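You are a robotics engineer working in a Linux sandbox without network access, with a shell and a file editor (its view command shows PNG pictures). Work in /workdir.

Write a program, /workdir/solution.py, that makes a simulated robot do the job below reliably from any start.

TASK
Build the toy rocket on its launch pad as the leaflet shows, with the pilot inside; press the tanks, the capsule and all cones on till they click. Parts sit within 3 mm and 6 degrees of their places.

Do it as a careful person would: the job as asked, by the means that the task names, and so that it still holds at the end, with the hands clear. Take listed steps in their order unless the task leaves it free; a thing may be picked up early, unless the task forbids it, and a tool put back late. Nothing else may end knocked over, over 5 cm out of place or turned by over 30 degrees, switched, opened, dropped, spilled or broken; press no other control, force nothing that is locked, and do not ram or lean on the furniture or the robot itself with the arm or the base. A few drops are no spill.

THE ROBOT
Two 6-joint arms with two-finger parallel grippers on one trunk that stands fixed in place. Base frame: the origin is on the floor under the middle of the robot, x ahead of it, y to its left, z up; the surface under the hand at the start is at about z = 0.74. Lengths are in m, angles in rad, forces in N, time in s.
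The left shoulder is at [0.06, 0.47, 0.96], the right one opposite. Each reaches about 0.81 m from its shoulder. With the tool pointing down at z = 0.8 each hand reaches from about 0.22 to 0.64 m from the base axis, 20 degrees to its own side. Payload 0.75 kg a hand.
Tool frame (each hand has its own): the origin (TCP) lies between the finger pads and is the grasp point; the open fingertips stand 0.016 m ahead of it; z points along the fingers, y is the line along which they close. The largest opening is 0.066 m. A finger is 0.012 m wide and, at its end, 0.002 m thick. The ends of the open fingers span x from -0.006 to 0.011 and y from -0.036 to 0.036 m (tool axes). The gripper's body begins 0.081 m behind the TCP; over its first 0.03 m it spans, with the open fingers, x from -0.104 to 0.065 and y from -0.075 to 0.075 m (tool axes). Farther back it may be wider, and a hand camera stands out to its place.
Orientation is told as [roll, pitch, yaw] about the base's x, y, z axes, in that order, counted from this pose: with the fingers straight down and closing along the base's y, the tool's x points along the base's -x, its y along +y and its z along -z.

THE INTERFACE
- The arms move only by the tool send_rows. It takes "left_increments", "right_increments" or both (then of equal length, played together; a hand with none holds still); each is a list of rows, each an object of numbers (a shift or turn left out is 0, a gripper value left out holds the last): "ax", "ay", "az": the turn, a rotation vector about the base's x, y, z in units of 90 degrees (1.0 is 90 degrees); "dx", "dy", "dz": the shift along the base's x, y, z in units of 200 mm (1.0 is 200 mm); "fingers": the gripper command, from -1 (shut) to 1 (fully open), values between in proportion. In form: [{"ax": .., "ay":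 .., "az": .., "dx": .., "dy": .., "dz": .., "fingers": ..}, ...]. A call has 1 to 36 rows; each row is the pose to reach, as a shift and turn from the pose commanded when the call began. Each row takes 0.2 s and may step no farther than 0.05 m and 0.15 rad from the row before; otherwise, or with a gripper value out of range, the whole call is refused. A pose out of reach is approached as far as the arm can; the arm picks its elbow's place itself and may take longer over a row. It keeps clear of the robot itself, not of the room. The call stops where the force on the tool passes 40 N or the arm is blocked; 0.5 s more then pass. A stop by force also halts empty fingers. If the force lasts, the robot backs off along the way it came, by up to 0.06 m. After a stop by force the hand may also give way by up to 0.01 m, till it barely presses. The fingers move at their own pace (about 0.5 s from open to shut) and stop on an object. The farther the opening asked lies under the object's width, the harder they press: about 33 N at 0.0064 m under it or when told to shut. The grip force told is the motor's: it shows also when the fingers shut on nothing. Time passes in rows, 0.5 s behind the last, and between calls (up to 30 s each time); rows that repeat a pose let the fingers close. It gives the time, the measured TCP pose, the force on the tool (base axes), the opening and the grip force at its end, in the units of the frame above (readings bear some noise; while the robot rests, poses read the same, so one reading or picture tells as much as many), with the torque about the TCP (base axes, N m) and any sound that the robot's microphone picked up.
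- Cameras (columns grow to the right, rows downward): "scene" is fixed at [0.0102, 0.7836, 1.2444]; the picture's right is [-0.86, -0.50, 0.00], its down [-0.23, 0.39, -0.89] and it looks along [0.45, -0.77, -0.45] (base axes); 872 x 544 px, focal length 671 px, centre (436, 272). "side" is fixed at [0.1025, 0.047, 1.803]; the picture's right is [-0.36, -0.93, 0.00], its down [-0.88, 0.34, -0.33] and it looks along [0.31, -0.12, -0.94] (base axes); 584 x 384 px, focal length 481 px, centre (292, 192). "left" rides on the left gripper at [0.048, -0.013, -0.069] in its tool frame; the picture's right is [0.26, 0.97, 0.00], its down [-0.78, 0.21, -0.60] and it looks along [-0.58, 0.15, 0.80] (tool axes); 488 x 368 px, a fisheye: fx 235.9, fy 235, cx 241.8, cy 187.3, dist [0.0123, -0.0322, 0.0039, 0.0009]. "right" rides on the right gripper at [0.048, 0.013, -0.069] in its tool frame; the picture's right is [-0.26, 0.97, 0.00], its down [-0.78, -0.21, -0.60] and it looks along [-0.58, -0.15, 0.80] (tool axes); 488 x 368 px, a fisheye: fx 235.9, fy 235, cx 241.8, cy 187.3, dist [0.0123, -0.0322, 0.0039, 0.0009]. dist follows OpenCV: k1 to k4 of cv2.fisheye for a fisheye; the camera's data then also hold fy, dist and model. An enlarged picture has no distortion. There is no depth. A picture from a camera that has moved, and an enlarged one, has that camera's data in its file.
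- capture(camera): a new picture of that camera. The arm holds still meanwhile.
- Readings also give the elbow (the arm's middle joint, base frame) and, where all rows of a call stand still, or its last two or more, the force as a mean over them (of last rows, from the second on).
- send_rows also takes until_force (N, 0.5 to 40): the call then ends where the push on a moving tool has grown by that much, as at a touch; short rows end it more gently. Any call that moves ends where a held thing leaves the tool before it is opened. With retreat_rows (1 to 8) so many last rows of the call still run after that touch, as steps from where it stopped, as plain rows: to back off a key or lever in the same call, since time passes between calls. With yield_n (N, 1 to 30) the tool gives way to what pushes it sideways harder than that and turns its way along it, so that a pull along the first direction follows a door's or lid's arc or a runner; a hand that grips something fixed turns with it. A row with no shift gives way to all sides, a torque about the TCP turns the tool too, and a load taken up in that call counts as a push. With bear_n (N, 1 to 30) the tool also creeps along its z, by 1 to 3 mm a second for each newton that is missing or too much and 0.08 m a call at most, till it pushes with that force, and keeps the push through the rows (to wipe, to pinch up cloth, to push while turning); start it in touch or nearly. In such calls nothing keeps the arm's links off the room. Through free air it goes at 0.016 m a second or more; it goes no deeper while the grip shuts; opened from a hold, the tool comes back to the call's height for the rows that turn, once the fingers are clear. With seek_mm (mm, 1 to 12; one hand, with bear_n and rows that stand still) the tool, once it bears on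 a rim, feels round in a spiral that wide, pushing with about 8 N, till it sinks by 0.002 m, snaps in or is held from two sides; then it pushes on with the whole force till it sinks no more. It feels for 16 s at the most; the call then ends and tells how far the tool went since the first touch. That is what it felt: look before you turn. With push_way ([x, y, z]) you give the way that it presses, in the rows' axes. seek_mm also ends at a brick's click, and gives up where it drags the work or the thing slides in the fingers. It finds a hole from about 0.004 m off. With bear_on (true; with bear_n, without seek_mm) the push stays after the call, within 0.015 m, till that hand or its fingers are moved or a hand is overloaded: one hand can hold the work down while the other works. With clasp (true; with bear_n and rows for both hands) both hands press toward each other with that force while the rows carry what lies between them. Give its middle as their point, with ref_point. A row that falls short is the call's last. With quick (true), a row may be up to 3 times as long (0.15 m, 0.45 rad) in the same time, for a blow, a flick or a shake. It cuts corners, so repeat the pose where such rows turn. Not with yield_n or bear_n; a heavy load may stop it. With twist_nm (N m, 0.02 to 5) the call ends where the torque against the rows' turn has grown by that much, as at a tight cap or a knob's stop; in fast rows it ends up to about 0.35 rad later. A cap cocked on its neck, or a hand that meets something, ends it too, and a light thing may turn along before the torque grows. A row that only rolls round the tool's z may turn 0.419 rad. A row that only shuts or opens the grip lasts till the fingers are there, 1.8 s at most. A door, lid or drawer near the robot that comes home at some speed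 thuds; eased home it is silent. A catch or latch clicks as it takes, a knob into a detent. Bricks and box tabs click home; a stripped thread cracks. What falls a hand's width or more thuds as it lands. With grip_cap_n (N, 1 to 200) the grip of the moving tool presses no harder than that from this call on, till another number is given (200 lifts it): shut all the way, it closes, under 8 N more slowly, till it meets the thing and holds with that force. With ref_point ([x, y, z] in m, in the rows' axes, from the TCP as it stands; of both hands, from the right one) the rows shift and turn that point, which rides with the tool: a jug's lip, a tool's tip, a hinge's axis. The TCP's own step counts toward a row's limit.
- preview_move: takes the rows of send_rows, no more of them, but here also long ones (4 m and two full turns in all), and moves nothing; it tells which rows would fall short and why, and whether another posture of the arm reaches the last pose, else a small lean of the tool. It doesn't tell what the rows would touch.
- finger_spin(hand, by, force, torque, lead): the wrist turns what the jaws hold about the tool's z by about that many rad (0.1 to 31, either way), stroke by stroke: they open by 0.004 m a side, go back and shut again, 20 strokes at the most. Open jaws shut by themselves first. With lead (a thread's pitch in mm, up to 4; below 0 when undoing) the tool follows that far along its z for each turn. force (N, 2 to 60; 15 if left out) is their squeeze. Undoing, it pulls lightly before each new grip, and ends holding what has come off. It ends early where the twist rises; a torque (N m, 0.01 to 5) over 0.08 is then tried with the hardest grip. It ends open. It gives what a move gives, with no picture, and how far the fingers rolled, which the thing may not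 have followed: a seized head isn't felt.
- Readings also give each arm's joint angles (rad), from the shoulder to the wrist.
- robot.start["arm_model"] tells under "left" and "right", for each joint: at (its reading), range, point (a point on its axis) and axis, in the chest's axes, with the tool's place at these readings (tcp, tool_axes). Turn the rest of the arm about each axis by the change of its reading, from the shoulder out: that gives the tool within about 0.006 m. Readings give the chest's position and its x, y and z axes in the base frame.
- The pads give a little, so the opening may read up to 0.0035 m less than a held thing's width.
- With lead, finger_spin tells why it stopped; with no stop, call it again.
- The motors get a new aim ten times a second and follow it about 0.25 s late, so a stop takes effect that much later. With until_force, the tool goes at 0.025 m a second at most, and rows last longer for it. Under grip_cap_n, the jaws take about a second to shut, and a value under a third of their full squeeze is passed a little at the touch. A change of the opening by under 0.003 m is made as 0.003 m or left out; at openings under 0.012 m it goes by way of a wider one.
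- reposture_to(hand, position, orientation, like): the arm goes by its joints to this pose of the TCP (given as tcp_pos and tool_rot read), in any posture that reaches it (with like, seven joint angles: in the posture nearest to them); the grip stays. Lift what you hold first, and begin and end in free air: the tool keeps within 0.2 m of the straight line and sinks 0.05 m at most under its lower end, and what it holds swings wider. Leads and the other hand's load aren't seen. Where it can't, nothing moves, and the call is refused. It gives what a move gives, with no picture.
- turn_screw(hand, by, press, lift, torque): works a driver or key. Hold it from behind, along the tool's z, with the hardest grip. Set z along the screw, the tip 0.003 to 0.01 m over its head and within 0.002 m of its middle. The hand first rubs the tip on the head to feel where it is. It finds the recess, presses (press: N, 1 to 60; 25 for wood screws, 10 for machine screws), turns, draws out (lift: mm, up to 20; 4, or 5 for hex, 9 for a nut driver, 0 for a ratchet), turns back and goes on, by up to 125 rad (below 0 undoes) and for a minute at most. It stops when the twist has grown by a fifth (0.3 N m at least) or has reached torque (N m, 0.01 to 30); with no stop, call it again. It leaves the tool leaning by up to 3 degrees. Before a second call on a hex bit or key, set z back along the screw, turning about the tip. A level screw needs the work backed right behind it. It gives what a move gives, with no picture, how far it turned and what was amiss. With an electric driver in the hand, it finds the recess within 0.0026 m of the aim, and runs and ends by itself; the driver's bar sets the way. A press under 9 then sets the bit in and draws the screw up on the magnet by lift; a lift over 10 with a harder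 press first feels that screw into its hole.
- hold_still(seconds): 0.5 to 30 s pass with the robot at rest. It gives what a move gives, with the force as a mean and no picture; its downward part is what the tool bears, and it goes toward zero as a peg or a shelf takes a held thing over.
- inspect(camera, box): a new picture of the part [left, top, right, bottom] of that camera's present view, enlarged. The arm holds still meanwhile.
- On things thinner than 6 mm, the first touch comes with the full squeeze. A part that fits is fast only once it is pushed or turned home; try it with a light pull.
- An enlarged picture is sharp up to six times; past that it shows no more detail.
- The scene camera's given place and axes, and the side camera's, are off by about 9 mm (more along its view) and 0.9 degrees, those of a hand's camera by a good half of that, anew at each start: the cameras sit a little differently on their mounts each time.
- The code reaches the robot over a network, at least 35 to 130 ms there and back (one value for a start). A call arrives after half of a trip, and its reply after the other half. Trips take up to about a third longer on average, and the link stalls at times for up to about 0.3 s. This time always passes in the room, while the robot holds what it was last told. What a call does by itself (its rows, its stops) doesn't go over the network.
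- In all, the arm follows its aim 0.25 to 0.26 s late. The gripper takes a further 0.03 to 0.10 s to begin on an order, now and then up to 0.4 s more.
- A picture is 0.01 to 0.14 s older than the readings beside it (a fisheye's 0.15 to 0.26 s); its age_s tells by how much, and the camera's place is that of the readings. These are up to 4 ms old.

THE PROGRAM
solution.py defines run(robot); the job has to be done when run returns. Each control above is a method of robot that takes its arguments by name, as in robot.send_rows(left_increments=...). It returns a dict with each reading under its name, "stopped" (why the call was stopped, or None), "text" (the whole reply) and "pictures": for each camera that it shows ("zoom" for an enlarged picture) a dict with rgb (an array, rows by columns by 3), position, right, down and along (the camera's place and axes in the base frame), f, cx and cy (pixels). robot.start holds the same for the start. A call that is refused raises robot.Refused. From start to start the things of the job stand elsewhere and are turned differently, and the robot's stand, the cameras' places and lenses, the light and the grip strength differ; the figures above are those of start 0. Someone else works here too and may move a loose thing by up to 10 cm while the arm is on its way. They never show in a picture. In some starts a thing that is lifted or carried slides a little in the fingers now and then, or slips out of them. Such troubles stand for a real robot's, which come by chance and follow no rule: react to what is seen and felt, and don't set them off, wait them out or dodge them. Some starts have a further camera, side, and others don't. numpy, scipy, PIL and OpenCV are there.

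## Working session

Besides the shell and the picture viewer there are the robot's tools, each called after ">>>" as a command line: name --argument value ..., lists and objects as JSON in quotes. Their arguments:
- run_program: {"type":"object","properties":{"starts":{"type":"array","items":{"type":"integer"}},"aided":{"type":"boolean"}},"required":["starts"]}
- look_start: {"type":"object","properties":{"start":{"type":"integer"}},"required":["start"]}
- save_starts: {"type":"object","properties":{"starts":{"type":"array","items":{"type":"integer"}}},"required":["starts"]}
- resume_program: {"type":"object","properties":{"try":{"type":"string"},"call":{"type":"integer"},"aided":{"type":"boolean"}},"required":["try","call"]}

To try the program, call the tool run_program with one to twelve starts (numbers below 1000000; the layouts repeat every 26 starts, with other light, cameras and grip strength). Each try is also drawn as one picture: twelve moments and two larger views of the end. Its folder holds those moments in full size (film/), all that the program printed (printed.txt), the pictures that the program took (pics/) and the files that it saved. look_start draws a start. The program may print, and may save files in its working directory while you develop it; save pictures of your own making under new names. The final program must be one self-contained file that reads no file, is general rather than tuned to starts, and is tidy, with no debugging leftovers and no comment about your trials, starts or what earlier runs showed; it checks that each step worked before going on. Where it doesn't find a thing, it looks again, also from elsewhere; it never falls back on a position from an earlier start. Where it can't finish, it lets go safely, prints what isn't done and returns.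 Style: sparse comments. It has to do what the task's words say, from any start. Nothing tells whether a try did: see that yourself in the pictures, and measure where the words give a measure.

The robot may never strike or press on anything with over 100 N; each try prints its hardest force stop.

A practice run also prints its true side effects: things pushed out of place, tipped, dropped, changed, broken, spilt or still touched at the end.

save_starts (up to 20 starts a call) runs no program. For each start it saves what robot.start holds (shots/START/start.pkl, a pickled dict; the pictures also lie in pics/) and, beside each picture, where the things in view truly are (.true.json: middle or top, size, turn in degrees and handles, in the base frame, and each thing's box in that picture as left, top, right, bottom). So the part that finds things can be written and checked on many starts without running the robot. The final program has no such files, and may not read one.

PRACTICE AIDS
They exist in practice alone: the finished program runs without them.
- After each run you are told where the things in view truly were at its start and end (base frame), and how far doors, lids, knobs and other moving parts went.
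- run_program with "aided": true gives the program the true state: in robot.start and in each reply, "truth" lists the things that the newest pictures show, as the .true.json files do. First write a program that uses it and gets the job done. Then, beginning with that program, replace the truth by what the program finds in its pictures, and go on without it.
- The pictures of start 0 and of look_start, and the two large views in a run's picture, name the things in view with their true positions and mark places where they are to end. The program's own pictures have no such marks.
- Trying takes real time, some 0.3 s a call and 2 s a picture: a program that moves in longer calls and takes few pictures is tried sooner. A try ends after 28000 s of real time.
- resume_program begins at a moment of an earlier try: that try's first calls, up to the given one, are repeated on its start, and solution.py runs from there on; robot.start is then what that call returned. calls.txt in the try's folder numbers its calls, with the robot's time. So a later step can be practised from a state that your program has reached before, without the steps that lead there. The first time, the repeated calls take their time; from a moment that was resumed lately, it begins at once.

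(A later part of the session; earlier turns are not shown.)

```bash
cd /workdir; cat src/h_job.py
```

```text
# ---------------------------------------------------------------- the job

STATION = np.array([0.39, -0.02])
BENCH_HEIGHT, STAND_HEIGHT, TABLE_LENGTH = 0.125, 0.14, 1.02
TABLE_VIEWS = ((-0.10, 0.10, 0.95, 15, -20), (-0.14, 0.32, 0.99, 5, 0), (-0.02, 0.38, 0.98, 15, -65),
               (-0.06, 0.22, 0.98, 10, 45))


class Part:
    def __init__(self, kind, T, side=None):
        self.kind, self.shape, self.T, self.side = kind, kind.shape, T, side
        self.arm = self.by = self.taken = self.hold = self.gripped = self.bound = self.seat = None
        self.snaps, self.misses, self.lost, self.grasps, self.awkward = 0, 0, 0, [], False

    def clicked(self):
        return self.arm.snaps > self.snaps

    def middle(self):
        return apply(self.T, self.shape.middle)

    def doubt(self, shift, tilt):
        return spread(self.T, shift, tilt, 0.01 if self.kind.round else tilt)


class Job:
    def __init__(self, robot):
        self.arms = {side: Arm(robot, side) for side in ("left", "right")}
        self.floor, self.wall = np.full(Survey.SIZE, TABLE), -np.inf
        self.pad, self.origin, self.free = None, None, None
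        self.loose, self.fixtures, self.built = [], [], []

    # ---- the scene

    def rocket(self):
        return Shape(Placed(SHAPES["pad"], np.eye(4)), *(Placed(kind.shape, T) for kind, T in self.built))

    def bodies(self, without=None):
        parts = [(p.shape, p.T) for p in self.loose if p is not without and p.hold is None]
        return parts + ([] if self.pad is None or without is self.pad else [(self.rocket(), self.pad.T)])

    def terrain(self, without=None):
        return Terrain(self.floor, self.wall, self.bodies(without) + self.fixtures)

    def neighbours(self, part):
        return [(s, T) for s, T in self.bodies(part) if norm(T[:2, 3] - part.T[:2, 3]) < 0.13]

    def over(self, arm, goal, part=None):
        """Two poses that lead the hand and what it holds over everything to above the goal."""
        here = arm.tool()
        hang = 0.02
        if part is not None and part.hold is not None:
            hang = max(hang, *(T[2, 3] - corners(part.shape, T @ part.hold)[:, 2].min() for T in (here, goal)))
        z = self.terrain().highest(here[:3, 3], goal[:3, 3], 0.11) + hang + 0.04
        return [shifted(T, max(z - T[2, 3], 0.0) * UP) for T in (here, goal)]

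    def load(self, arm):
        return next((p for p in self.loose if p.hold is not None and p.arm is arm), None)

    def park(self, arm):
        home, load = pointing([0.3, 0.33 * arm.sign, 1.03], 10 * DEG, 0), self.load(arm)
        if norm(gap(home, arm.tool())[:3]) > 0.05:
            arm.move(*self.over(arm, home, load), home, width=None if load else OPEN)
        if arm.adrift:
            arm.reset(arm.joints(home))

    def other(self, arm):
        return self.arms["left" if arm.side == "right" else "right"]

    def use(self, arm):
        """This arm, with the other one out of its way."""
        self.park(self.other(arm))
        return arm

    # ---- finding things

    def tour(self, arm, middle):
        """Pictures of this arm's half of the table, and enlarged ones of the pad where it shows."""
        views, zooms = [], []
        for x, y, z, tilt, yaw in TABLE_VIEWS:
            T = pointing([middle[0] + x, middle[1] + y * arm.sign, z], tilt * DEG, yaw * DEG * arm.sign)
            arm.move(*self.over(arm, T), width=OPEN)
            self.glance(arm, views, zooms)
        return views, zooms

    def glance(self, arm, views, zooms):
        views.append(arm.look())
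        guess = spot_pad(views[-1])
        if guess is not None and not self.built:
            zooms.append((arm.look(corners(SHAPES["pad"], guess), 15), guess))
        return guess

    def explore(self):
        """Looks over the table with both hands and calibrates the arms on the pad."""
        views, zooms = {}, []
        for arm in self.arms.values():
            arm.reset(arm.joints(pointing([0.3, 0.33 * arm.sign, 1.03], 10 * DEG, 0)))
        for arm in self.arms.values():
            views[arm], guess = [], None
            for x, y in ((0.36, 0.14), (0.42, 0.05), (0.3, 0.05)):
                arm.move(pointing([x, y * arm.sign, 1.02], 8 * DEG, -10 * DEG * arm.sign), width=OPEN)
                arm.gain = arm.gain * balance(arm.look())
                guess = self.glance(arm, views[arm], zooms)
                if guess is not None:
                    break
            if guess is None:
                raise Trouble("the launch pad is not in sight")
            more = self.tour(arm, guess[:3, 3])
            views[arm] += more[0]
            zooms += more[1]
            self.park(arm)
            find_fingers(arm, views[arm])
        self.sight_pad(zooms)
        for arm in views:
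            views[arm] = [arm.placed(view) for view in views[arm]]
        self.map_floor(Survey(sum(views.values(), [])))
        for arm in views:
            self.search(arm, views[arm], [kind for kind in KINDS.values() if kind.side == arm.side])
        self.fixtures = [(HOLDER, p.T) for p in self.loose if p.kind.name == "fin"]

    def sight_pad(self, zooms):
        fits = [(view, turned_pad(view.arm.placed(view), guess)) for view, guess in zooms]
        fits = [(view, ways) for view, ways in fits if max(f.score for f in ways) > 0.55 and ways[0].count > 120]
        if len({view.arm for view, _ in fits}) < 2:
            raise Trouble("the launch pad does not show clearly")

        def like(ways, T):
            return max(ways, key=lambda f: abs(f.T[:3, 0] @ T[:3, 0]))

        T = max((f.T for f in max(fits, key=lambda v: v[1][0].score * v[1][0].count)[1]),
                key=lambda T: sum(like(ways, T).score for _, ways in fits))
        sightings = [(view, like(ways, T)) for view, ways in fits]
        for _, found in sightings:
            found.T = found.T @ spun(np.pi * (found.T[:3, 0] @ T[:3, 0] < 0))
        T, misses = calibrate(list(self.arms.values()), T, sightings)
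        print("     misses", (misses * 1e3).round(1))  # dbg
        if np.mean(misses < 0.004) < 0.6:
            raise Trouble("the views of the launch pad do not agree")
        self.pad, self.origin = Part(KINDS["pad"], T), T[:3, 3]

    def map_floor(self, survey):
        """Marks the boards, their pegs, the leaflet and the furniture, and where the table is bare."""
        wood, grey = (survey.tinted(colour, TABLE + 0.005) for colour in (WOOD, WHITE))
        boards = cv2.morphologyEx((wood > 0.5).astype(np.uint8), cv2.MORPH_OPEN, disc(0.006))
        boards = cv2.morphologyEx(boards, cv2.MORPH_CLOSE, disc(0.024)) > 0
        X, Y, _ = np.moveaxis(Survey.grid(0.0), -1, 0)
        x, y = X - self.origin[0], Y - self.origin[1]
        notch = find_notch(grey, (np.abs(x - 0.12) < 0.15) & (np.abs(y - 0.43) < 0.12))
        bench = BENCH_HEIGHT * ((X > notch[0] - 0.006) & (Y > notch[1] - 0.003))
        leaflet = np.clip(2 * (x - 0.115), 0, 0.26) * (np.abs(y) < 0.25)
        pegs = boards * (0.006 + 0.006 * (grey > 0.75))
        self.floor = TABLE + np.maximum.reduce([pegs, leaflet, bench, STAND_HEIGHT * (X < 0.17)])
        self.wall = notch[1] - TABLE_LENGTH
        self.free = (self.floor <= TABLE) & ((grey > 0.4) | (np.hypot(x, y) < 0.1))

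    def wanted(self, kind):
        """How many parts of this kind are not on the rocket yet."""
        return len(dict(STEPS)[kind.name]) - sum(k is kind for k, _ in self.built)

    def candidates(self, survey, kind, count, region, again):
        """Scored poses for so many parts of a kind; on a second look also for parts that have fallen over."""
        def scored(T):
            doubt = Part(kind, T).doubt(0.005, 0.12)
            fits = [fit(view, kind.shape, T, doubt, (), (5, 4, 3)) for view in survey.views]
            return sum(f.score * f.count for f in fits) / (sum(f.count for f in fits) + 10), T

        hits = [scored(T) for T in survey.find(kind.shape, kind.colour, kind.stances, region, count + 3)]
        if again:
            seeds = [T for _, T in hits[:count]] + survey.find(kind.shape, kind.colour, kind.fallen, region, count + 1)
            fallen = [scored(tumbled(survey.sights, kind.shape, T).T) for T in seeds]
            print("     fallen", [(round(s, 2), apply(T, kind.shape.middle).round(3), round(lean(T) / DEG)) for s, T in hits + fallen])  # dbg
            hits += [(score - 0.04, T) for score, T in fallen]
        return hits

    def search(self, arm, views, kinds, again=False):
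        """Finds the parts of these kinds that are not known, and shares the likely spots out among them."""
        self.loose = [p for p in self.loose if not p.lost]
        for view in views if again else ():
            view.colours[covered(view, self.bodies())] = 0
        survey, grid = Survey(views), Survey.grid(0.0)
        x, y, _ = np.moveaxis(grid - self.origin, -1, 0)
        region = (np.abs(x + 0.04) < 0.25) & (np.abs(y * arm.sign - 0.29) < 0.27 + 0.06 * again)
        region &= (self.floor < TABLE + 0.1) & ((x < 0.11) | (np.abs(y) > 0.12))
        for part, radius in [(self.pad, 0.075)] + [(p, 0.02) for p in self.loose]:
            region &= np.linalg.norm((grid - part.middle())[..., :2], axis=-1) > radius
        kinds = [k for k in kinds for _ in range(self.wanted(k) - sum(p.kind is k for p in self.loose))]
        hits = [(score, Part(kind, T, arm.side)) for kind in dict.fromkeys(kinds)
                for score, T in self.candidates(survey, kind, kinds.count(kind), region, again)]
        spots = []
        for score, part in sorted(hits, key=lambda h: -h[0]):
            spot = next((s for at, s in spots if norm((at - part.middle())[:2]) < 0.025), None)
            if spot is None:
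                spots.append((part.middle(), spot := {}))
            spot.setdefault(part.kind, (score, part))
        table = np.reshape([spot.get(kind, [0])[0] for kind in kinds for _, spot in spots], (len(kinds), len(spots)))
        for i, j in zip(*linear_sum_assignment(-table ** 2)):
            if table[i, j] > 0.45:
                part = spots[j][1][kinds[i]][1]
                fits = [Fit(part.shape, part.T, survey.sights, part.T, part.doubt(0.005, tilt), (5, 4, 3))
                        for tilt in (0.005, 0.12)]
                part.T = max(fits, key=lambda f: f.score - 0.03 * (lean(f.T) > 2 * DEG)).T
                self.loose.append(part)

    def known(self, kind):
        """The parts of this kind, after another look over the table if one has got lost or none is known."""
        first = self.arms[kind.side]
        for arm in (first, self.other(first), None):
            parts = [p for p in self.loose if p.kind is kind]
            if parts and not any(p.lost for p in parts):
                return parts
            if arm is not None:
                kinds = [k for k in KINDS.values() if k is kind or k.side == arm.side]
                self.search(arm, self.tour(self.use(arm), self.origin)[0], kinds, True)
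        raise Trouble(f"no {kind.name} is in sight")

    def sight(self, arm, part, reach):
        """Looks closely at a part that rests within reach of its known place."""
        shape = self.rocket() if part is self.pad else part.shape
        around = corners(shape, part.T)
        view = arm.look(np.vstack([around + d for d in np.r_[np.eye(3), -np.eye(3)] * reach]))
        others = self.neighbours(part) + [self.other(arm).hand()]
        still = spread(part.T, reach / 2, 0.01, 0.01 if part.kind.round else 5 * reach)
        found = locate(view, shape, part.T, reach, still, others)
        if found.score < 0.7:
            turns = ([0.3 * level(a) for a in np.arange(6) * np.pi / 3] if part.kind.round
                     else [a * UP for a in (-0.35, -0.17, 0.17, 0.35)])
            guesses = [part.T] + [turned(part.T, turn, shape.middle) for turn in turns if reach > 0.005]
            other = max((locate(view, shape, T, reach, part.doubt(reach, 0.15), others, 1) for T in guesses),
                        key=lambda f: f.score)
            found = other if other.score > found.score + 0.04 else found
        sunk = part.T[2, 3] - found.T[2, 3]
        if abs(sunk) > 0.006:
            other = locate(view, shape, shifted(found.T, sunk * UP), 0.003, still, others, 1)
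            found = max(found, other, key=lambda f: f.score - 5 * abs(part.T[2, 3] - f.T[2, 3]))
        print(f"     sight {part.kind.name} {found.score:.2f} {(gap(found.T, part.T)*U6).round(1)}")  # dbg
        if found.score < 0.55 and reach > 0.01 and part.hold is None and part is not self.pad:
            fallen = tumbled([(view, view.C, [view.hand])], shape, found.T, (28, 14))
            if fallen.score > max(0.6, found.score + 0.15):
                part.T, part.lost = fallen.T, 0
                raise Trouble(f"the {part.kind.name} lies otherwise than it seemed")
        if found.score < (0.45 if reach > 0.01 else 0.33):
            part.lost += 1
            raise Trouble(f"the {part.kind.name} is not where it was")
        part.T, part.lost = found.T, 0

    # ---- taking

    def straddle(self, arm, part, by, grasp):
        """Brings the open fingers round a part. Where they may catch, they line up over it and then sink gently."""
        def miss(short):
            return apply(inv(shifted(by.reach(part.T, grasp), short)) @ arm.tool(), FINGERTIP) - FINGERTIP

        def stop(short):
            for _ in range(4):
                arm.settle(shifted(by.reach(part.T, grasp), short))
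                self.sight(arm, part, 0.004)
                print('     miss', (miss(short) * 1e3).round(1), np.any(short))  # dbg
                if np.abs(miss(short)).max() < 0.0018:
                    break

        snug = by.width > OPEN - 0.02 and by.top > by.grip[2] + 0.01
        if snug or lean(part.T) > 25 * DEG or part.grasps[1:] and part is not self.pad:
            closing = (part.T @ grasp)[:3, 1]
            rest = 0.03 * unit(UP - closing[2] * closing)
            stop(rest)
            arm.sink(-rest)
            self.sight(arm, part, 0.004)
            print('     sunk', (miss(0) * 1e3).round(1))  # dbg
            if unit(rest) @ arm.tool()[:3, :3] @ miss(0) > 0.007 or snug and np.abs(miss(0)).max() > 0.007:
                raise Trouble(f"the fingers do not get round the {by.name}")
            if snug or np.abs(miss(0)).max() < 0.0018:
                return
        stop(0)

    def take(self, arm, part, by, plan):
        """Grips a part by a hold. plan() gives the grasp for the part's present pose."""
        grasp = plan()
        for attempt in range(4):
            above = shifted(part.T @ grasp, (by.over + 0.025) * UP)
            far = norm(gap(above, arm.tool()) * [1, 1, 0, 0.05, 0.05, 0.05]) > 0.02
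            arm.settle(above, self.over(arm, above) if far else (), width=by.opening)
            self.sight(arm, part, 0.008 if attempt else 0.025)
            grasp = grasp if attempt else plan()
            miss = gap(shifted(part.T @ grasp, (by.over + 0.025) * UP), arm.tool())
            if norm(miss[:3]) < 0.005 and norm(miss[3:]) < 5 * DEG:
< truncated lines 287-410 >
...sure)
            part.T = held.T
            before = [(part.shape, part.T)]
            base = fit(view, rocket, pad.T, pad.doubt(0.003, 0.015), before, (24, 12, 6, 3) if first else (6, 3))
            hidden = base.count < 25 and (inv(pad.T @ place) @ part.T)[2, 3] > part.kind.entry + 0.025
            if first and not hidden and (unsure or base.score < 0.5):
                moved = locate(view, rocket, pad.T, 0.018, pad.doubt(0.012, 0.02), before)
                base = moved if moved.score > base.score - 0.02 * unsure else base
            pad.T = pad.T if hidden else base.T
        print(f"       {held.score:.2f} {base.score:.2f} {(gap(inv(pad.T @ place) @ part.T, np.eye(4))*U6).round(1)} {arm.force}")  # dbg
        pad.lost = base.score < 0.35 and not hidden
        part.lost = (part.lost + 1) * (held.score < 0.35)
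        if part.lost or pad.lost:
            raise Trouble(f"the {part.kind.name} and the rocket do not show as they should")
        part.hold = inv(arm.tool()) @ part.T
        return inv(pad.T @ place) @ part.T

    def line_up(self, arm, part, place, first):
        """Brings the held part just over its seat; after repeated misses it aims a little to one side or another."""
        kind = part.kind
        aside = 0.008 * unit(place[:3, 3] * [1, 1, 0]) * (kind.name == "booster")
        stages = [raised(shifted(place, aside), kind.entry + 0.016)]
        over_top = self.rocket().corners[:, 2].max() - stages[0][2, 3]
        if first and over_top > 0:
            stages.insert(0, raised(stages[0], over_top + 0.02))
        for k, stage in enumerate(stages):
            goal = self.pad.T @ stage @ inv(part.hold)
            arm.settle(goal, self.over(arm, goal, part) if first and not k else ())
            self.compare(arm, part, place, True)
        place = place @ pose(None, 0.0009 * level(2.4 * part.misses) * (part.misses > 1))
        for attempt in range(8):
            arm.settle(self.pad.T @ raised(place, kind.entry + 0.005) @ inv(part.hold))
            miss = self.compare(arm, part, place)
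            if norm(miss[:2, 3]) < 0.0006 + 0.00015 * attempt and norm(rvec(miss[:3, :3])) < (1 + 0.3 * attempt) * DEG:
                break
        return miss[2, 3]

    def lower(self, arm, part, place, height, goal):
        """Lowers the held part to under the goal height, working it past whatever it catches on."""
        down = -self.pad.T[:3, 2]
        for attempt in range(3):
            if attempt:
                print("     wiggle")  # dbg
                arm.wiggle(apply(part.T, part.kind.grip), down)
            else:
                arm.sink((height - max(goal - 0.004, -0.001)) * down)
            height = self.compare(arm, part, place, attempt > 0)[2, 3]
            if height < goal or part.clicked():
                break
        return height

    def press(self, arm, part):
        """Pushes the held part down ever harder till it clicks."""
        touch, point, down = arm.q + arm.lag, part.T[:3, 3], -self.pad.T[:3, 2]
        for force in (10, 16, 22, 27, 31):
            if part.clicked():
                break
            arm.push(touch, point, force * down)
            print(f"     push {force} {arm.force}")  # dbg
        arm.play([(arm.aim + arm.q) / 2, arm.q, arm.q])

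    def put_on(self, arm, part, place):
        kind = part.kind
        part.bound = place = place @ spun(best_seat(arm, kind, self.pad.T @ place, part.hold, self.terrain())[1])
        for attempt in range(3):
            height = self.line_up(arm, part, place, not attempt)
            print("     enter")  # dbg
            height = self.lower(arm, part, place, height, kind.entry - 0.003)
            if height < kind.entry - 0.003:
                print("     down")  # dbg
                height = self.lower(arm, part, place, height, kind.drop)
            if height < max(kind.drop + 0.002, kind.entry - (0.006 if attempt else 0.02)):
                break
            arm.rise(max(kind.entry + 0.012 - height, 0.01))
            part.misses += 1
        else:
            raise Trouble(f"the {kind.name} does not go in")
        part.seat = place
        if kind.click:
            self.press(arm, part)
        if kind.click and not part.clicked():
            arm.wiggle(part.T[:3, 3], -self.pad.T[:3, 2])
            self.press(arm, part)
        self.let_go(arm, part)

    def check(self, arm, part):
        """Looks, if need be from several sides, how far above its seat a part that was let go has come to rest."""
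        rocket, pad, place = self.rocket(), self.pad, part.seat
        for side in (0, 0.6, -0.6):
            way = heading(pad.T[:3, 3] - arm.chain.shoulder) + side
            top = apply(pad.T @ place, part.kind.top * UP)
            spot = pointing(top - 0.045 * level(way), 30 * DEG, way)
            spot[2, 3] = z = max(top[2], self.terrain().highest(top, spot[:3, 3] - 0.05 * level(way), 0.06)) + 0.04
            arm.move(shifted(arm.tool(), max(z + 0.02 - arm.tool()[2, 3], 0) * UP), spot)
            view = arm.look(self.around(part, place), 15)
            base = locate(view, rocket, pad.T, 0.008, pad.doubt(0.008, 0.02), [(part.shape, pad.T @ place)])
            if base.score < 0.35:
                continue
            pad.T, T = base.T, base.T @ place
            sliding = spread(T, 0.0003, 0.012, 0.008 if part.kind.round else 0.05)
            sliding[:3, :3] -= 0.999 * np.outer(T[:3, 2], T[:3, 2]) * sliding[0, 0]
            found = max((fit(view, part.shape, raised(T, z), sliding, [(rocket, base.T)], (10, 5, 3))
                         for z in np.arange(0, part.kind.entry + 0.001, 0.004)), key=lambda f: f.score)
            print(f"     check {(gap(inv(T)@found.T,np.eye(4))*U6).round(1)} {base.score:.2f} {found.score:.2f}")  # dbg
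            if found.score > 0.35:
                part.T = found.T
                return (inv(T) @ found.T)[2, 3]
        if base.score < 0.35:
            pad.lost = True
            raise Trouble("the rocket is not where it was")
        part.seat, part.lost = None, True
        raise Trouble(f"the {part.kind.name} is not on the rocket")

    def facing(self, arm, T):
        """The angle by which the x axis of a pose on the pad points past this arm's shoulder."""
        return abs(wrap(heading(arm.chain.shoulder - self.pad.T[:3, 3]) - heading(T[:3, 0])))

    def handiest(self, arm, seats):
        return min(seats, key=lambda seat: self.facing(arm, self.pad.T @ seat))

    def present(self, arm, kind, seats, best, leeway):
        """Turns the pad, if need be, till one of these seats, or better two, face the arm within its reach."""
        grasps = [kind.grasp(30 * DEG, way) for way in kind.ways]
        poses = [p.T for p in self.loose if p.kind is kind]
        firsts = [min((strain(arm, T @ G, self.wall) for T in poses), default=0) for G in grasps]

        def putting(place):
            costs = [strain(arm, raised(place @ spun(yaw), kind.entry) @ G, self.wall) + first - min(firsts)
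                     for G, first in zip(grasps, firsts) for yaw in kind.yaws]
            askew = abs(self.facing(arm, place) - best) / leeway
            return min(costs) + 2 * askew ** 2 + 100 * (askew > 1)

        def cost(turn):
            first, *rest = sorted(putting(self.pad.T @ spun(turn) @ seat) for seat in seats)
            return first + sum(min(second, 6) for second in rest[:1]) + 6 * (turn != 0) + 0.05 * abs(turn)

        turns = [0.0] + [sign * a * DEG for a in range(12, 181, 6) for sign in (-1, 1)]
        print(f"     present {cost(0.0):.1f} {min(map(cost, turns)):.1f} {min(turns, key=cost)/DEG:.0f}")  # dbg
        self.move_pad(self.pad.T @ spun(min(turns, key=cost)), 2 * np.pi)

    def spare_hold(self, part):
        """The hold for a fallen part that is better taken for the other hand than in the usual way, else None."""
        if lean(part.T) < 25 * DEG:
            return None
        arm, kind, terrain = self.arms[part.side], part.kind, self.terrain(part)
        usual = min(taking(arm, kind, part.T, G, terrain, part.grasps) for _, row in kind.grasps() for G in row)
        cost, by, _ = best_spare(arm, kind, SPARE_HOLDS.get(kind.name, [kind]), part.T, terrain, part.grasps)
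        print(f"     spare {cost:.1f} {by.width} usual {usual:.1f} {part.T[:3].round(3).tolist()}")  # dbg
        return by if cost + 5 < usual else None

    def pick(self, kind, seats):
        """Takes up the handiest part of this kind, with the pad turned to suit the arm that is to put it on."""
        def plan(part):
            arm = self.arms[part.side]
            place = self.pad.T @ self.handiest(arm, seats)
            return best_grasp(arm, kind, part.T, place, self.terrain(part), part.grasps)

        def spare_plan():
            return best_spare(arm, kind, [spare], part.T, self.terrain(part), part.grasps)[2]

        def bother(part):
            on_pad = norm(gap(part.T, self.pad.T)[:2]) < 0.06
            return 0 if on_pad else plan(part)[0] + 30 * lean(part.T)

        part = min(self.known(kind), key=bother)
        arm, spare = self.arms[part.side], self.spare_hold(part)
        if kind.name == "fin":
            self.present(self.other(arm) if spare else arm, kind, seats, 0.0, 60 * DEG)
        if kind.name == "fuel":
            self.present(self.arms["right"], KINDS["yoke"], dict(STEPS)["yoke"], 90 * DEG, 40 * DEG)
        self.take(self.use(arm), part, spare or kind, spare_plan if spare else lambda: plan(part)[1])
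        part.awkward = spare is not None
        arm.rise(0.035)
        return part

    def fetch(self, kind, seats):
        """Takes a part of this kind, unless one is in the hand, and puts it on the handiest free seat."""
        seats = [T for T in seats if not any(k is kind and norm((T - S)[:3, 3]) < MM for k, S in self.built)]
        part = self.held() or self.pick(kind, seats)
        if part.awkward:
            self.hand_over(part, self.handiest(self.other(part.arm), seats))
        self.put_on(self.use(part.arm), part, self.handiest(part.arm, seats))
        return part

    def add(self, kind, seats):
        part = next((p for p in self.loose if p.seat is not None), None) or self.fetch(kind, seats)
        height, place = self.check(part.arm, part), part.seat
        part.seat = None
        if not (part.clicked() if kind.click else height < 0.004):
            raise Trouble(f"the {kind.name} is not home")
        self.loose.remove(part)
        self.built.append((kind, place))

    # ---- trouble

    def held(self):
        return next((p for p in self.loose if p.hold is not None), None)

    def find_pad(self, arm):
        """Looks for the pad from above, wherever it has got to."""
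        rocket, pad = self.rocket(), self.pad
        for x, y in ((-0.12, 0.06), (-0.06, 0.14), (-0.14, -0.02)):
            spot = pointing([pad.T[0, 3] + x, pad.T[1, 3] + y * arm.sign, 1.0], 15 * DEG, -35 * DEG * arm.sign)
            arm.move(*self.over(arm, spot))
            guess = spot_pad(arm.look())
            if guess is None:
                continue
            guess = upright(guess[:3, 3], heading(pad.T[:3, 0]))
            view = arm.look(corners(rocket, guess), 25)
            guesses = [guess @ spun(a * DEG) for a in range(-90, 90, 15)]
            found = max((locate(view, rocket, T, 0.02, spread(T, 0.02, 0.03, 0.15), (), 1) for T in guesses),
                        key=lambda f: f.score)
            print(f"     pad found {found.score:.2f} {(gap(found.T, pad.T)*U6).round()}")  # dbg
            if found.score > 0.45:
                pad.T, pad.lost = found.T, False
                return
        raise Trouble("the launch pad is not in sight")

    def recover(self):
        """Gets the hands clear and finds out what they still hold."""
        part = self.held()
        if self.pad is not None and self.pad.hold is not None:
            self.pad.T, self.pad.lost = self.pad.arm.tool() @ self.pad.hold, True
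            self.pad.arm.grip(min(OPEN, self.pad.by.width + 0.014))
            self.pad.hold = None
        if part is not None and (part.seat is not None or part.kind.click and part.clicked()):
            part.seat = part.bound
            self.let_go(part.arm, part)
        elif part is not None:
            part.arm.grip(0.0)
            if part.arm.width < 0.001:
                part.hold, part.lost = None, True
                part.arm.grip(part.by.opening)
        for arm in self.arms.values():
            if arm.tool()[2, 3] < 1.0:
                arm.move(self.over(arm, arm.tool(), self.load(arm))[0])
            if arm.adrift:
                arm.reset(arm.aim)
        if self.pad is not None and self.pad.lost:
            empty = [arm for arm in self.arms.values() if self.load(arm) is None]
            self.find_pad(self.use(min(empty, key=lambda arm: norm(gap(arm.tool(), self.pad.T)[:2]))))
        if self.held() is not None and (part.lost > 1 or part.awkward):
            self.set_down(part)

    def persist(self, step, *arguments):
        """Does a step, and does it again after trouble or after a fit or plan that has no solution."""
        for attempt in range(8):
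            try:
                if attempt:
                    self.recover()
                return step(*arguments)
            except (Trouble, ValueError, IndexError) as trouble:
                print(f"Trouble: {trouble}.")
                last = trouble
        raise Trouble(last)

    def set_down(self, part):
        """Puts a held part on a bare spot of the table, the way it was taken."""
        arm = self.use(part.arm)
        room = cv2.erode((self.free & (self.terrain().height <= TABLE + 0.001)).astype(np.uint8), disc(0.045)) > 0
        spots = Survey.grid(TABLE)[room]
        spot = spots[np.linalg.norm(spots[:, :2] - [0.38, 0.2 * arm.sign], axis=1).argmin()]
        part.T = shifted(resting(part.shape, (part.taken @ part.hold)[:3, :3]), spot + 0.002 * UP)
        goal = part.T @ inv(part.hold)
        arm.settle(goal, self.over(arm, goal, part))
        self.let_go(arm, part)

    def leave(self):
        """Lets go of what is still held and takes both hands away."""
        if self.held() is not None:
            self.set_down(self.held())
        for arm in self.arms.values():
            self.park(arm)


def run(robot):
    job, undone = Job(robot), []
    try:
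        job.persist(job.explore)
        job.persist(job.move_pad, job.station(), np.pi)
        for name, seats in STEPS:
            for _ in seats:
                job.persist(job.add, KINDS[name], seats)
    except Trouble as trouble:
        missing = [name for name, _ in STEPS if job.wanted(KINDS[name])]
        undone.append(f"{trouble}; still to go on: {', '.join(missing)}")
    try:
        job.persist(job.leave)
    except Trouble as trouble:
        undone.append(f"the hands may not be clear, as {trouble}")
    print("Not done: " + "; ".join(undone) + "." if undone else "The rocket is built.")
```

```bash
cd /workdir; cat src/f_search.py src/g_plan.py
```

```text
# ---------------------------------------------------------------- finding things

def corners(shape, T):
    return apply(T, shape.corners)


def resting(shape, R):
    """The pose of a body that is turned by R and rests on the level 0, with its middle over the origin."""
    return pose(R, -np.r_[(R @ shape.middle)[:2], (shape.corners @ R[2]).min()])


def balance(view):
    """The gain that makes the grey table in this view neutral and of a usual brightness."""
    rgb = view.rgb[:view.size[1] // 2].reshape(-1, 3) + 1
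    tone = rgb.mean(1)
    rgb = rgb[(tone > 0.6 * np.percentile(tone, 80)) & (np.ptp(rgb, axis=1) < 0.3 * tone) & (tone < 245)]
    return 140 / np.median(rgb, 0) if len(rgb) > 500 else 1.0


def on_plane(view, uv, z):
    """Where the rays of these pixels meet the level z."""
    rays = view.rays(np.atleast_2d(uv)) @ view.pose[:3, :3].T
    return view.pose[:3, 3] + rays * ((z - view.pose[2, 3]) / np.minimum(rays[:, 2], -0.05))[:, None]


def fit(view, shape, T, stiffness, others=(), reaches=(16, 8, 4, 3), start=None):
    """A body believed at T, fitted to one view; all poses are in the base frame."""
    return Fit(shape, T if start is None else start, [(view, view.C, [view.hand, *others])], T, stiffness, reaches)


def bettered(view, shape, found, guesses, stiffness, others):
    """The best of the fits that start at these poses, if it is clearly better than the one found."""
    best = max((fit(view, shape, T, stiffness, others, (12, 6, 3)) for T in guesses), key=lambda f: f.score)
    return best if best.score > found.score + 0.015 else found


def locate(view, shape, T, reach, stiffness, others=(), tries=2):
    """Like fit, for a body that may lie as much as reach (m) off T."""
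    seen = view.C @ T
    hidden = [(s, view.C @ P) for s, P in (view.hand, *others)]
    turns = best_shifts(view, shape, seen, hidden, reach / norm(seen[:3, 3]), tries)
    starts = [view.pose @ pose(R) @ seen for R in turns]
    fits = [fit(view, shape, pose(T[:3, :3], S[:3, 3]), stiffness, others, start=S) for S in starts]
    best = max(fits or [fit(view, shape, T, stiffness, others)], key=lambda f: f.score)
    if tries > 1:
        ray = min(reach, 0.005) * unit(apply(best.T, shape.middle) - view.pose[:3, 3])
        best = bettered(view, shape, best, [shifted(best.T, d) for d in (-ray, ray)], stiffness, others)
    return best


def undersides(shape):
    """The directions in a body that may point down when it lies at rest."""
    faces = ConvexHull(shape.corners).equations
    feet = shape.middle - faces[:, :3] * (faces @ [*shape.middle, 1])[:, None]
    return faces[(feet @ faces[:, :3].T + faces[:, 3]).max(1) < 0.3 * MM, :3]


def tumbled(sights, shape, T, first=(7,)):
    """The fit of a body that lies on the table about where T has it, turned in any way."""
    spot, downs, poses = np.r_[apply(T, shape.middle)[:2], TABLE + 0.004], undersides(shape), []
    for k, R in enumerate(Rotation.random(600, 0).as_matrix()):
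        R = R @ swing(downs[(downs @ -R[2]).argmax()], -R[2]) if k % 4 else R
        poses.append(shifted(resting(shape, R), spot + k % 3 * 0.005 * level(2.4 * k)))

    def unlikely(f):
        afloat = abs(corners(shape, f.T)[:, 2].min() - spot[2])
        askew = np.arccos(np.clip((downs @ -f.T[2, :3]).max(), np.cos(0.6), np.cos(0.25)))
        return 10 * max(afloat, 0.005) + 0.4 * askew - f.score

    for reaches, count in ((first, 50), (first[1:] + (6, 4, 3), 1)):
        fits = sorted((Fit(shape, S, sights, S, spread(S, 0.008, 0.25, 0.25), reaches) for S in poses), key=unlikely)
        poses = [f.T for f in fits[:count]]
    return fits[0]


def spot_pad(view):
    """Where the largest yellow patch of a whole picture lies, if it has the pad's size."""
    yellow = cv2.morphologyEx((view.tint(YELLOW) > 0.5).astype(np.uint8), cv2.MORPH_OPEN, np.ones((3, 3)))
    _, labels, stats, _ = cv2.connectedComponentsWithStats(yellow)
    for label in 1 + np.argsort(-stats[1:, cv2.CC_STAT_AREA])[:3]:
        v, u = np.nonzero(labels == label)
        (x, y), r = cv2.minEnclosingCircle(on_plane(view, np.c_[u, v], TABLE + 0.016)[:, :2].astype(np.float32))
        if 0.055 < r < 0.13 and len(u) > 300:
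            return upright([x, y, TABLE])
    return None


def turned_pad(view, T):
    """The bare pad near T, however it is turned: one fit for each way that its pegs may lie."""
    pad = SHAPES["pad"]
    guesses = [T @ spun(k * 15 * DEG) for k in range(4)]
    T = max((locate(view, pad, S, 0.025, spread(S, 0.02, 0.04, 0.15), (), 1) for S in guesses), key=lambda f: f.score).T
    return [fit(view, pad, T @ spun(k * 60 * DEG), spread(T, 0.01, 0.04, 0.05)) for k in range(3)]


def find_fingers(arm, views):
    """Finds the open fingertips in the camera's frame. Only they stay dark in all the views."""
    view = View({**views[0].picture, "rgb": np.max([v.picture["rgb"] for v in views], 0)}, arm.gain)
    shape, T = fingers(views[0].width), inv(arm.mount)
    sight, fits = unit(apply(T, FINGERTIP)), []
    for depth in np.arange(-15, 16, 5) * MM:
        S = shifted(T, depth * sight)
        for R in best_shifts(view, shape, S, [], 0.2):
            start = shifted(S, (R - np.eye(3)) @ apply(S, FINGERTIP))
            fits.append(Fit(shape, start, [(view, np.eye(4), [])], T, spread(T, 0.008, 0.007, 0.007), (16, 8, 4, 3)))

    def both(f):
        return min(f.share((f.points[:, 2] > -0.02) & (side * f.points[:, 1] > 0) & f.strong) for side in (-1, 1))

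    best = max(fits, key=both)
    if both(best) < 0.4:
        raise Trouble(f"the {arm.side} camera does not show its fingers")
    arm.seen_tip = apply(best.T, FINGERTIP)
    arm.flaws[6:9] -= arm.tip_offset(arm.flaws)


def covered(view, bodies):
    """The pixels that these (shape, pose) bodies may cover."""
    v, u = np.mgrid[2:view.size[1]:4, 2:view.size[0]:4]
    depth = cast([(shape, view.C @ T) for shape, T in bodies], view.rays(np.c_[u.ravel(), v.ravel()]))[0]
    mask = cv2.dilate(np.isfinite(depth).astype(np.uint8).reshape(u.shape), np.ones((3, 3)))
    return cv2.resize(mask, tuple(view.size), interpolation=cv2.INTER_NEAREST) > 0


class Survey:
    """Whole pictures taken from several sides, read on a grid that lies over the table."""

    LOW, STEP, CELL, SIZE = np.array([0.0, -0.765]), 0.003, 15, (315, 510)

    def __init__(self, views):
        self.views, self.sights = views, [(view, view.C, [view.hand]) for view in views]
        v, u = np.mgrid[:views[0].size[1], :views[0].size[0]]
        self.clear = [view.inside(np.dstack([u, v]), 3) & ~covered(view, [view.hand]) for view in views]

    @classmethod
    def point(cls, i, j, z):
        return np.stack(np.broadcast_arrays(cls.LOW[0] + cls.STEP * i, cls.LOW[1] + cls.STEP * j, z), -1)

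    @classmethod
    def grid(cls, z):
        return cls.point(*np.indices(cls.SIZE), z)

    @classmethod
    def index(cls, P):
        ij = np.round((np.asarray(P)[..., :2] - cls.LOW) / cls.STEP).astype(int)
        return tuple(np.moveaxis(np.clip(ij, 0, np.array(cls.SIZE) - 1), -1, 0))

    def pixels(self, k, uv):
        u, v = np.moveaxis(np.clip(np.round(uv), 0, self.views[k].size - 1).astype(int), -1, 0)
        return v, u

    def tinted(self, colour, z, slack=1):
        """For each grid point at height z, the share of the views seeing it that show this colour there."""
        P, shown, seen = self.grid(z).reshape(-1, 3), 0.0, 0.0
        for k, view in enumerate(self.views):
            X = apply(view.C, P)
            at = self.pixels(k, view.project(X))
            clear = self.clear[k][at] & (np.linalg.norm(X, axis=1) < 0.55)
            tint = cv2.dilate(view.tint(colour) * self.clear[k], np.ones((slack, slack)))
            shown, seen = shown + tint[at] * clear, seen + clear
        return (shown / np.maximum(seen, 1.5)).reshape(self.SIZE)

    def match(self, k, shape, T, shifts):
        """How well the outline at T, moved by each shift, meets edges of its colours in view k; how much is seen."""
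        view = self.views[k]
        line = Outline(view, shape, view.C @ T, (), 4.0)
        i = np.flatnonzero(line.strong)
        if len(i) < 10:
            return 0.0, 0.0
        i = i[np.linspace(0, len(i) - 1, min(len(i), 48)).astype(int)]
        uv = view.project(apply(view.C, (apply(T, line.points[i]) + shifts[:, None]).reshape(-1, 3)))
        a, b = (self.pixels(k, uv.reshape(len(shifts), -1, 2) + s * line.normal[i]) for s in (-2.0, 2.0))
        contrast = np.linalg.norm(view.rgb[a] - view.rgb[b], axis=2) / ((view.rgb[a] + view.rgb[b]).mean(2) / 2 + 40)
        fits = view.colours[(*a, line.sides[0, i])] / 255 ** 2 * view.colours[(*b, line.sides[1, i])]
        clear = self.clear[k][a] & self.clear[k][b]
        return (contrast / (contrast + 0.2) * fits * clear).mean(1), clear.mean(1)

    def find(self, shape, colour, stances, region, count):
        """The likeliest poses at so many spots within a region of the grid. Stances are poses about the origin."""
        n, found = self.CELL, []

        def cells(grid):
            return grid.reshape(-1, n, self.SIZE[1] // n, n).max((1, 3))

        height = apply(stances[0], shape.middle)[2]
        likely = cells(cv2.dilate(self.tinted(colour, TABLE + height, 7), np.ones((7, 7))) * region) > 0.5
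        shifts = self.point(*np.mgrid[:n, :n], 0.0).reshape(-1, 3) - self.point(n // 2, n // 2, 0.0)
        for stance in stances:
            score, seen = np.zeros((2, len(self.views), *self.SIZE), np.float32)
            for i, j in np.argwhere(likely) * n:
                T = shifted(stance, self.point(i + n // 2, j + n // 2, TABLE + 0.004))
                for k in range(len(self.views)):
                    for grid, value in zip((score, seen), self.match(k, shape, T, shifts)):
                        grid[k, i:i + n, j:j + n] = np.resize(value, (n, n))
            score, seen = (sum(cv2.dilate(g, np.ones((3, 3))) + g for g in grids) for grids in (score, seen))
            total = score / (seen + 1) * region
            likely &= cells(total) >= np.sort(cells(total), None)[-6 * count]
            for _ in range(count):
                i, j = np.unravel_index(total.argmax(), total.shape)
                found.append((float(total[i, j]), shifted(stance, self.point(i, j, TABLE + 0.005))))
                total[max(i - 6, 0):i + 7, max(j - 6, 0):j + 7] = 0
        poses = []
        for score, T in sorted(found, key=lambda f: -f[0]):
            if score > 0.15 and all(norm(apply(T, shape.middle) - apply(S, shape.middle)) > 0.021 for S in poses):
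                poses.append(T)
        return poses[:count]


def find_notch(grey, region):
    """The corner of the cut-out at the table's far left, in which a higher bench stands."""
    template = np.zeros((81, 81), np.float32)
    template[34:, 34:], template[40:, 40:], template[46:, 46:] = 1, -1, 0
    score = cv2.filter2D(np.float32(grey - 0.5), -1, template / np.abs(template).sum()) * region
    if score.max() < 0.15:
        raise Trouble("the table's far left corner does not show")
    return Survey.point(*np.unravel_index(score.argmax(), score.shape), 0.0)[:2] - Survey.STEP / 2


# ---------------------------------------------------------------- planning

ALL_ROUND = np.arange(24) * 15 * DEG
HOLDER = Shape(slab([(-2, 0), (-2, 20), (9, 20), (9, 0)], 7, GREY),
               slab([(23, 0), (23, 12), (43, 12), (43, 0)], 8, GREY))


class Kind:
    """How a kind of part is found, held and put on. Lengths are given in mm."""

    def __init__(self, name, side, colour, grip, width, entry=0, click=False, drop=3, turns=0, ways=ALL_ROUND,
                 stances=1, falls=(90, 180), across=(0, 1, 0), play=22):
        self.name, self.side, self.colour, self.shape = name, side, colour, SHAPES[name]
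        self.grip, self.width, self.entry, self.drop = np.array(grip) * MM, width * MM, entry * MM, drop * MM
        self.frame = pose(swing((0, 1, 0), across), self.grip)
        self.opening = min(OPEN, self.width + play * MM)
        self.top = self.shape.corners[:, 2].max()
        self.over = max(self.top - self.grip[2], 0.012)
        self.click, self.round, self.ways = click, not turns, ways
        self.yaws = np.arange(turns) * 2 * np.pi / turns if turns else ALL_ROUND
        self.stances = [spun(k * 2 * np.pi / max(turns, 1) / stances) for k in range(stances)]
        self.fallen = [resting(self.shape, about_z(a) @ rot([b * DEG, 0, 0])) for a in ALL_ROUND[::2] for b in falls]

    def grasp(self, tilt, way):
        """The tool's pose in the part's frame."""
        return self.frame @ pointing((0, 0, 0), tilt, way) @ pose(None, -FINGERTIP)

    def reach(self, T, G):
        """The tool's pose for the grasp G of a part at T, with the fingertips kept off what it lies on."""
        floor = min(corners(self.shape, T)[:, 2].min(), TABLE + 0.008)
        depth = floor - apply(T @ G, hand_points(self.opening))[:, 2].min()
        return shifted(T @ G, np.clip(depth, 0, 0.005) * UP)

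    def grasps(self):
        """The grasps by which the part can be put on, in rows of equal tilt."""
        tilts = np.arange(-28, 36 if self.name == "fin" else 50, 7) * DEG
        return [(tilt, [self.grasp(tilt, way) for way in self.ways]) for tilt in tilts]


def fan(middles, half):
    return np.array([m + d for m in middles for d in range(-half, half + 1, 15)]) * DEG


KINDS = {kind.name: kind for kind in (
    Kind("pad", None, YELLOW, (0, 0, 47), 16, 0, turns=2, ways=fan((0, 90, 180, 270), 0)),
    Kind("bell", "left", BLACK, (0, 0, 17), 34, 41),
    Kind("tail", "left", WHITE, (0, 0, 24), 52, 21, turns=4, ways=fan((0, 90, 180, 270), 15), stances=3),
    Kind("fin", "right", RED, (17, 0, 43), 4, 40, drop=27, turns=1, ways=fan((180,), 0), stances=12, falls=(90, -90)),
    Kind("fuel", "left", ORANGE, (0, 0, 22), 52, 10, True),
    Kind("booster", "right", WHITE, (0, 0, 114), 12, 14),
    Kind("yoke", "right", BLACK, (0, 0, 4), 52, 16, turns=2, ways=fan((0, 180), 30), stances=12, falls=(0,)),
    Kind("cone", "right", RED, (0, 0, 11), 26, 9, True),
    Kind("oxygen", "left", WHITE, (0, 0, 17), 52, 10, True),
    Kind("adapter", "left", BLACK, (0, 0, 10.5), 52, 10, True),
    Kind("capsule", "left", BLUE, (0, 0, 13), 38, 10, True),
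    Kind("pilot", "left", GREEN, (0, 0, 28), 15, 20, drop=5),
    Kind("nose", "left", RED, (0, 0, 10.5), 38, 19, True))}
ROUND_POST = Kind("pad", None, YELLOW, (0, 0, 30), 22, 0, turns=2)
TAIL_ON_PAD = Kind("pad", None, YELLOW, (0, 0, 68), 52, 0, turns=2, ways=fan((0, 90, 180, 270), 15))
TAIL_ON_PAD.over = 0.022
SPARE_HOLDS = {
    "fin": [Kind("fin", None, RED, (34, 0, 17), 4, ways=(0, np.pi)),
            Kind("fin", None, RED, (1.5, 0, 42), 40, ways=(0, np.pi), across=(0, 0, 1), play=14),
            *(Kind("fin", None, RED, (x, 0, z), 23, ways=(0, np.pi), across=(0.755, 0, 0.656), play=14)
              for x, z in ((24.5, 27.8), (31.6, 19.6)))],
    "booster": [Kind("booster", None, WHITE, (0, 0, 55), 26)],
    "pilot": [Kind("pilot", None, GREEN, (0, 0, 7), 15)]}
KINDS["yoke"].stances = [raised(T, 0.015) for T in KINDS["yoke"].stances]


def seat(z, x=0.0, yaw=0.0):
    return spun(yaw * DEG) @ pose(None, (x * MM, 0, z * MM))


# The leaflet's steps, each with its seats in the pad's frame.
STEPS = [("bell", [seat(16)]), ("tail", [seat(36)]), ("fin", [seat(18, 17, a) for a in (45, 135, 225, 315)]),
         ("fuel", [seat(80)]), ("booster", [seat(16, 41), seat(16, -41)]), ("yoke", [seat(120)]),
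         ("cone", [seat(126, 41), seat(126, -41)]), ("oxygen", [seat(126)]), ("adapter", [seat(158)]),
         ("capsule", [seat(178)]), ("pilot", [seat(192)]), ("nose", [seat(204)])]


def disc(radius):
    n = int(round(radius / Survey.STEP))
    return (np.hypot(*np.mgrid[-n:n + 1, -n:n + 1]) <= n + 0.3).astype(np.uint8)


@functools.cache
def hand_points(width):
    """Points on the outside of the fingers, the camera and the gripper's body, in the tool's frame."""
    tips = [(x, side * (width / MM / 2 + y), z) for z in (16, 8, -2, -14, -28, -42, -56) for side in (-1, 1)
            for x in np.linspace(-2 - 0.34 * (16 - z), 9 + 0.2 * (16 - z), 3)
            for y in (1, min(2 + 0.43 * (16 - z), 25))]
    body = [(x, y, -81) for x in np.linspace(-104, 65, 13) for y in np.linspace(-75, 75, 11)]
    back = [(x, y, z) for x, y, _ in body if x in (-104, 65) or abs(y) == 75 for z in (-111, -150)]
    camera = [(x, y, -64) for x in (35, 48, 61) for y in (-26, -13, 0, 13, 26)]
    return np.array(tips + body + back + camera) * MM


class Terrain:
    """A height map of the table with these (shape, pose) bodies on it."""

    MARGINS = ((0, 0, 12), (3, 0, 5), (6, 1, 2), (12, 3, 0.7), (21, 6, 0.3))

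    def __init__(self, floor, wall, bodies):
        self.height, self.wall = floor.astype(np.float32), wall
        for shape, T in bodies:
            i, j = Survey.index(corners(shape, T))
            box = np.s_[i.min():i.max() + 1, j.min():j.max() + 1]
            eye = T[:3, 3] + 5 * UP
            P = Survey.point(*np.mgrid[box], T[2, 3])
            rays = unit(P.reshape(-1, 3) - eye)
            z = eye[2] + rays[:, 2] * cast([(shape, shifted(T, -eye))], rays)[0]
            self.height[box] = np.maximum(self.height[box], z.reshape(P.shape[:2]))
        self.grown = [(cv2.dilate(self.height, disc(r * MM)) + up * MM, weight) for r, up, weight in self.MARGINS]

    def crowding(self, P):
        """The cost of having these points so near to things."""
        at = Survey.index(P)
        cost = sum(weight * norm(np.clip((height[at] - P[:, 2]) / 0.005, 0, 1)) for height, weight in self.grown)
        return cost + (max(self.wall + 0.04 - P[:, 1].min(), 0) / 0.005) ** 2

    def highest(self, a, b, radius):
        """The highest point within radius of the line from a to b."""
        band = np.zeros(Survey.SIZE, np.uint8)
        ends = [tuple(int(k) for k in Survey.index(p)[::-1]) for p in (a, b)]
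        cv2.line(band, *ends, 1, int(2 * radius / Survey.STEP))
        return float(self.height[band > 0].max())


def strain(arm, T, wall):
    """The cost of a tool pose near full stretch, the shoulder or a joint's end, or with the elbow near the wall."""
    chain, q = arm.chain, arm.joints(T)
    spare = np.minimum(q - chain.limits[:, 0], chain.limits[:, 1] - q).min()
    span = norm(T[:3, 3] - chain.hand * T[:3, 2] - chain.shoulder)
    elbow = chain.shoulder + chain.upper * np.sin(q[1] + chain.crook) * level(q[0] + arm.flaws[0])
    excess = [(span - 0.54) / 0.015, (0.235 - span) / 0.01, (35 * DEG - q[4]) / (7 * DEG), (0.35 - spare) / 0.06,
              (0.082 - np.hypot(max(0.25 - elbow[0], 0), elbow[1] - wall)) / 0.0025]
    return norm(np.maximum(excess, 0)) ** 2 + 0.25 * (q[3] ** 2 + q[5] ** 2)


def effort(arm, T, rise, terrain, points):
    """The cost of working at the tool pose T and from rise above it."""
    return max(strain(arm, S, terrain.wall) for S in (T, shifted(T, rise * UP))) + terrain.crowding(apply(T, points))


def best_seat(arm, kind, place, hold, terrain):
    """The cost and the best turn of a part about its seat, when it lies at hold in the tool's frame."""
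    points = hand_points(min(kind.opening, kind.width + 0.012))
    return min((effort(arm, place @ spun(yaw) @ inv(hold), kind.entry + 0.02, terrain, points), yaw)
               for yaw in kind.yaws)


def fit_grasps(arm, kind, place, terrain):
    """Each usual grasp with the cost of putting the part on its place by it."""
    for tilt, row in kind.grasps():
        putting = None
        for G in row:
            if putting is None or not kind.round:
                putting = best_seat(arm, kind, place, inv(G), terrain)[0]
            yield 1.5 * putting + min(((tilt - 20 * DEG) / (15 * DEG)) ** 2, 4), G


def repeats(G, failed):
    """The cost of a grasp for being like those that failed, in its place or also in its direction."""
    near = [other for other in failed if norm(apply(G, FINGERTIP) - apply(other, FINGERTIP)) < 0.005]
    return sum(2 + 2 * (norm(gap(G, other)[3:]) < 0.2) for other in near)


def taking(arm, by, T, G, terrain, failed):
    """The cost of taking the part at T by this hold and grasp."""
    return effort(arm, by.reach(T, G), 0.05, terrain, hand_points(by.opening)) + repeats(G, failed)


def cheapest(options, count=1):
    return sorted(options, key=lambda option: option[0])[:count]


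def best_grasp(arm, kind, T, place, terrain, failed):
    """The cost and the best grasp for taking the part at T to its place."""
    return cheapest((cost + taking(arm, kind, T, G, terrain, failed), G)
                    for cost, G in fit_grasps(arm, kind, place, terrain))[0]


def clashes(by, S, kind, grasps):
    """For each of a part's usual grasps, the cost of its nearness to a hand that has the part by the grasp S."""
    giver = cKDTree(apply(S, hand_points(by.width)))
    points = np.unique(np.vstack([hand_points(kind.opening), hand_points(kind.width)]), axis=0)
    room = 0.008 + 0.2 * (FINGERTIP[2] - points[:, 2])
    return [10 * norm(np.clip(1 - giver.query(apply(G, points))[0] / room, 0, 1)) for G in grasps]


def best_spare(arm, kind, holds, T, terrain, failed):
    """The cost, hold and grasp for taking a fallen part such that the other hand can take it over."""
    usual = [kind.grasp(28 * DEG, way) for way in kind.ways]
    options = [(taking(arm, by, T, S, terrain, failed), by, S) for by in holds for way in by.ways
               for S in (by.grasp(tilt, way) for tilt in ALL_ROUND) if (T @ S)[2, 2] < -0.6]
    return cheapest((cost + min(clashes(by, S, kind, usual)), by, S) for cost, by, S in cheapest(options, 40))[0]


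def best_meeting(giver, taker, part, place, terrain):
    """The taker's grasp and the part's pose for passing it from hand to hand, with a free way in from above."""
    S, points, options = inv(part.hold), hand_points(OPEN), []
    costs, grasps = zip(*fit_grasps(taker, part.kind, place, terrain))
    costs = np.add(costs, [3 * repeats(G, part.grasps) for G in grasps])
    for tilt in np.arange(-30, 46, 15) * DEG:
        tools = [pointing([x, y * taker.sign, z], tilt, yaw) for x, y in ((0.33, 0.05), (0.4, 0.1), (0.33, 0.15))
                 for z in (0.92, 1.0, 1.08) for yaw in ALL_ROUND]
        way_in = [pose(None, height * tools[0][2, :3]) for height in (0, 0.012, 0.024, 0.04)]
        risks = np.max([clashes(part.by, S, part.kind, grasps @ step) for step in way_in], 0)
        tools = cheapest(((effort(taker, T, 0.08, terrain, points) + 10 * T[2, 3], T) for T in tools), 60)
        options += [(first + second + effort(giver, T @ inv(G) @ S, -0.03, terrain, points), G, T @ inv(G))
                    for first, G in cheapest(zip(costs + risks, grasps), 6) for second, T in tools]
    return cheapest(options)[0][1:]
```

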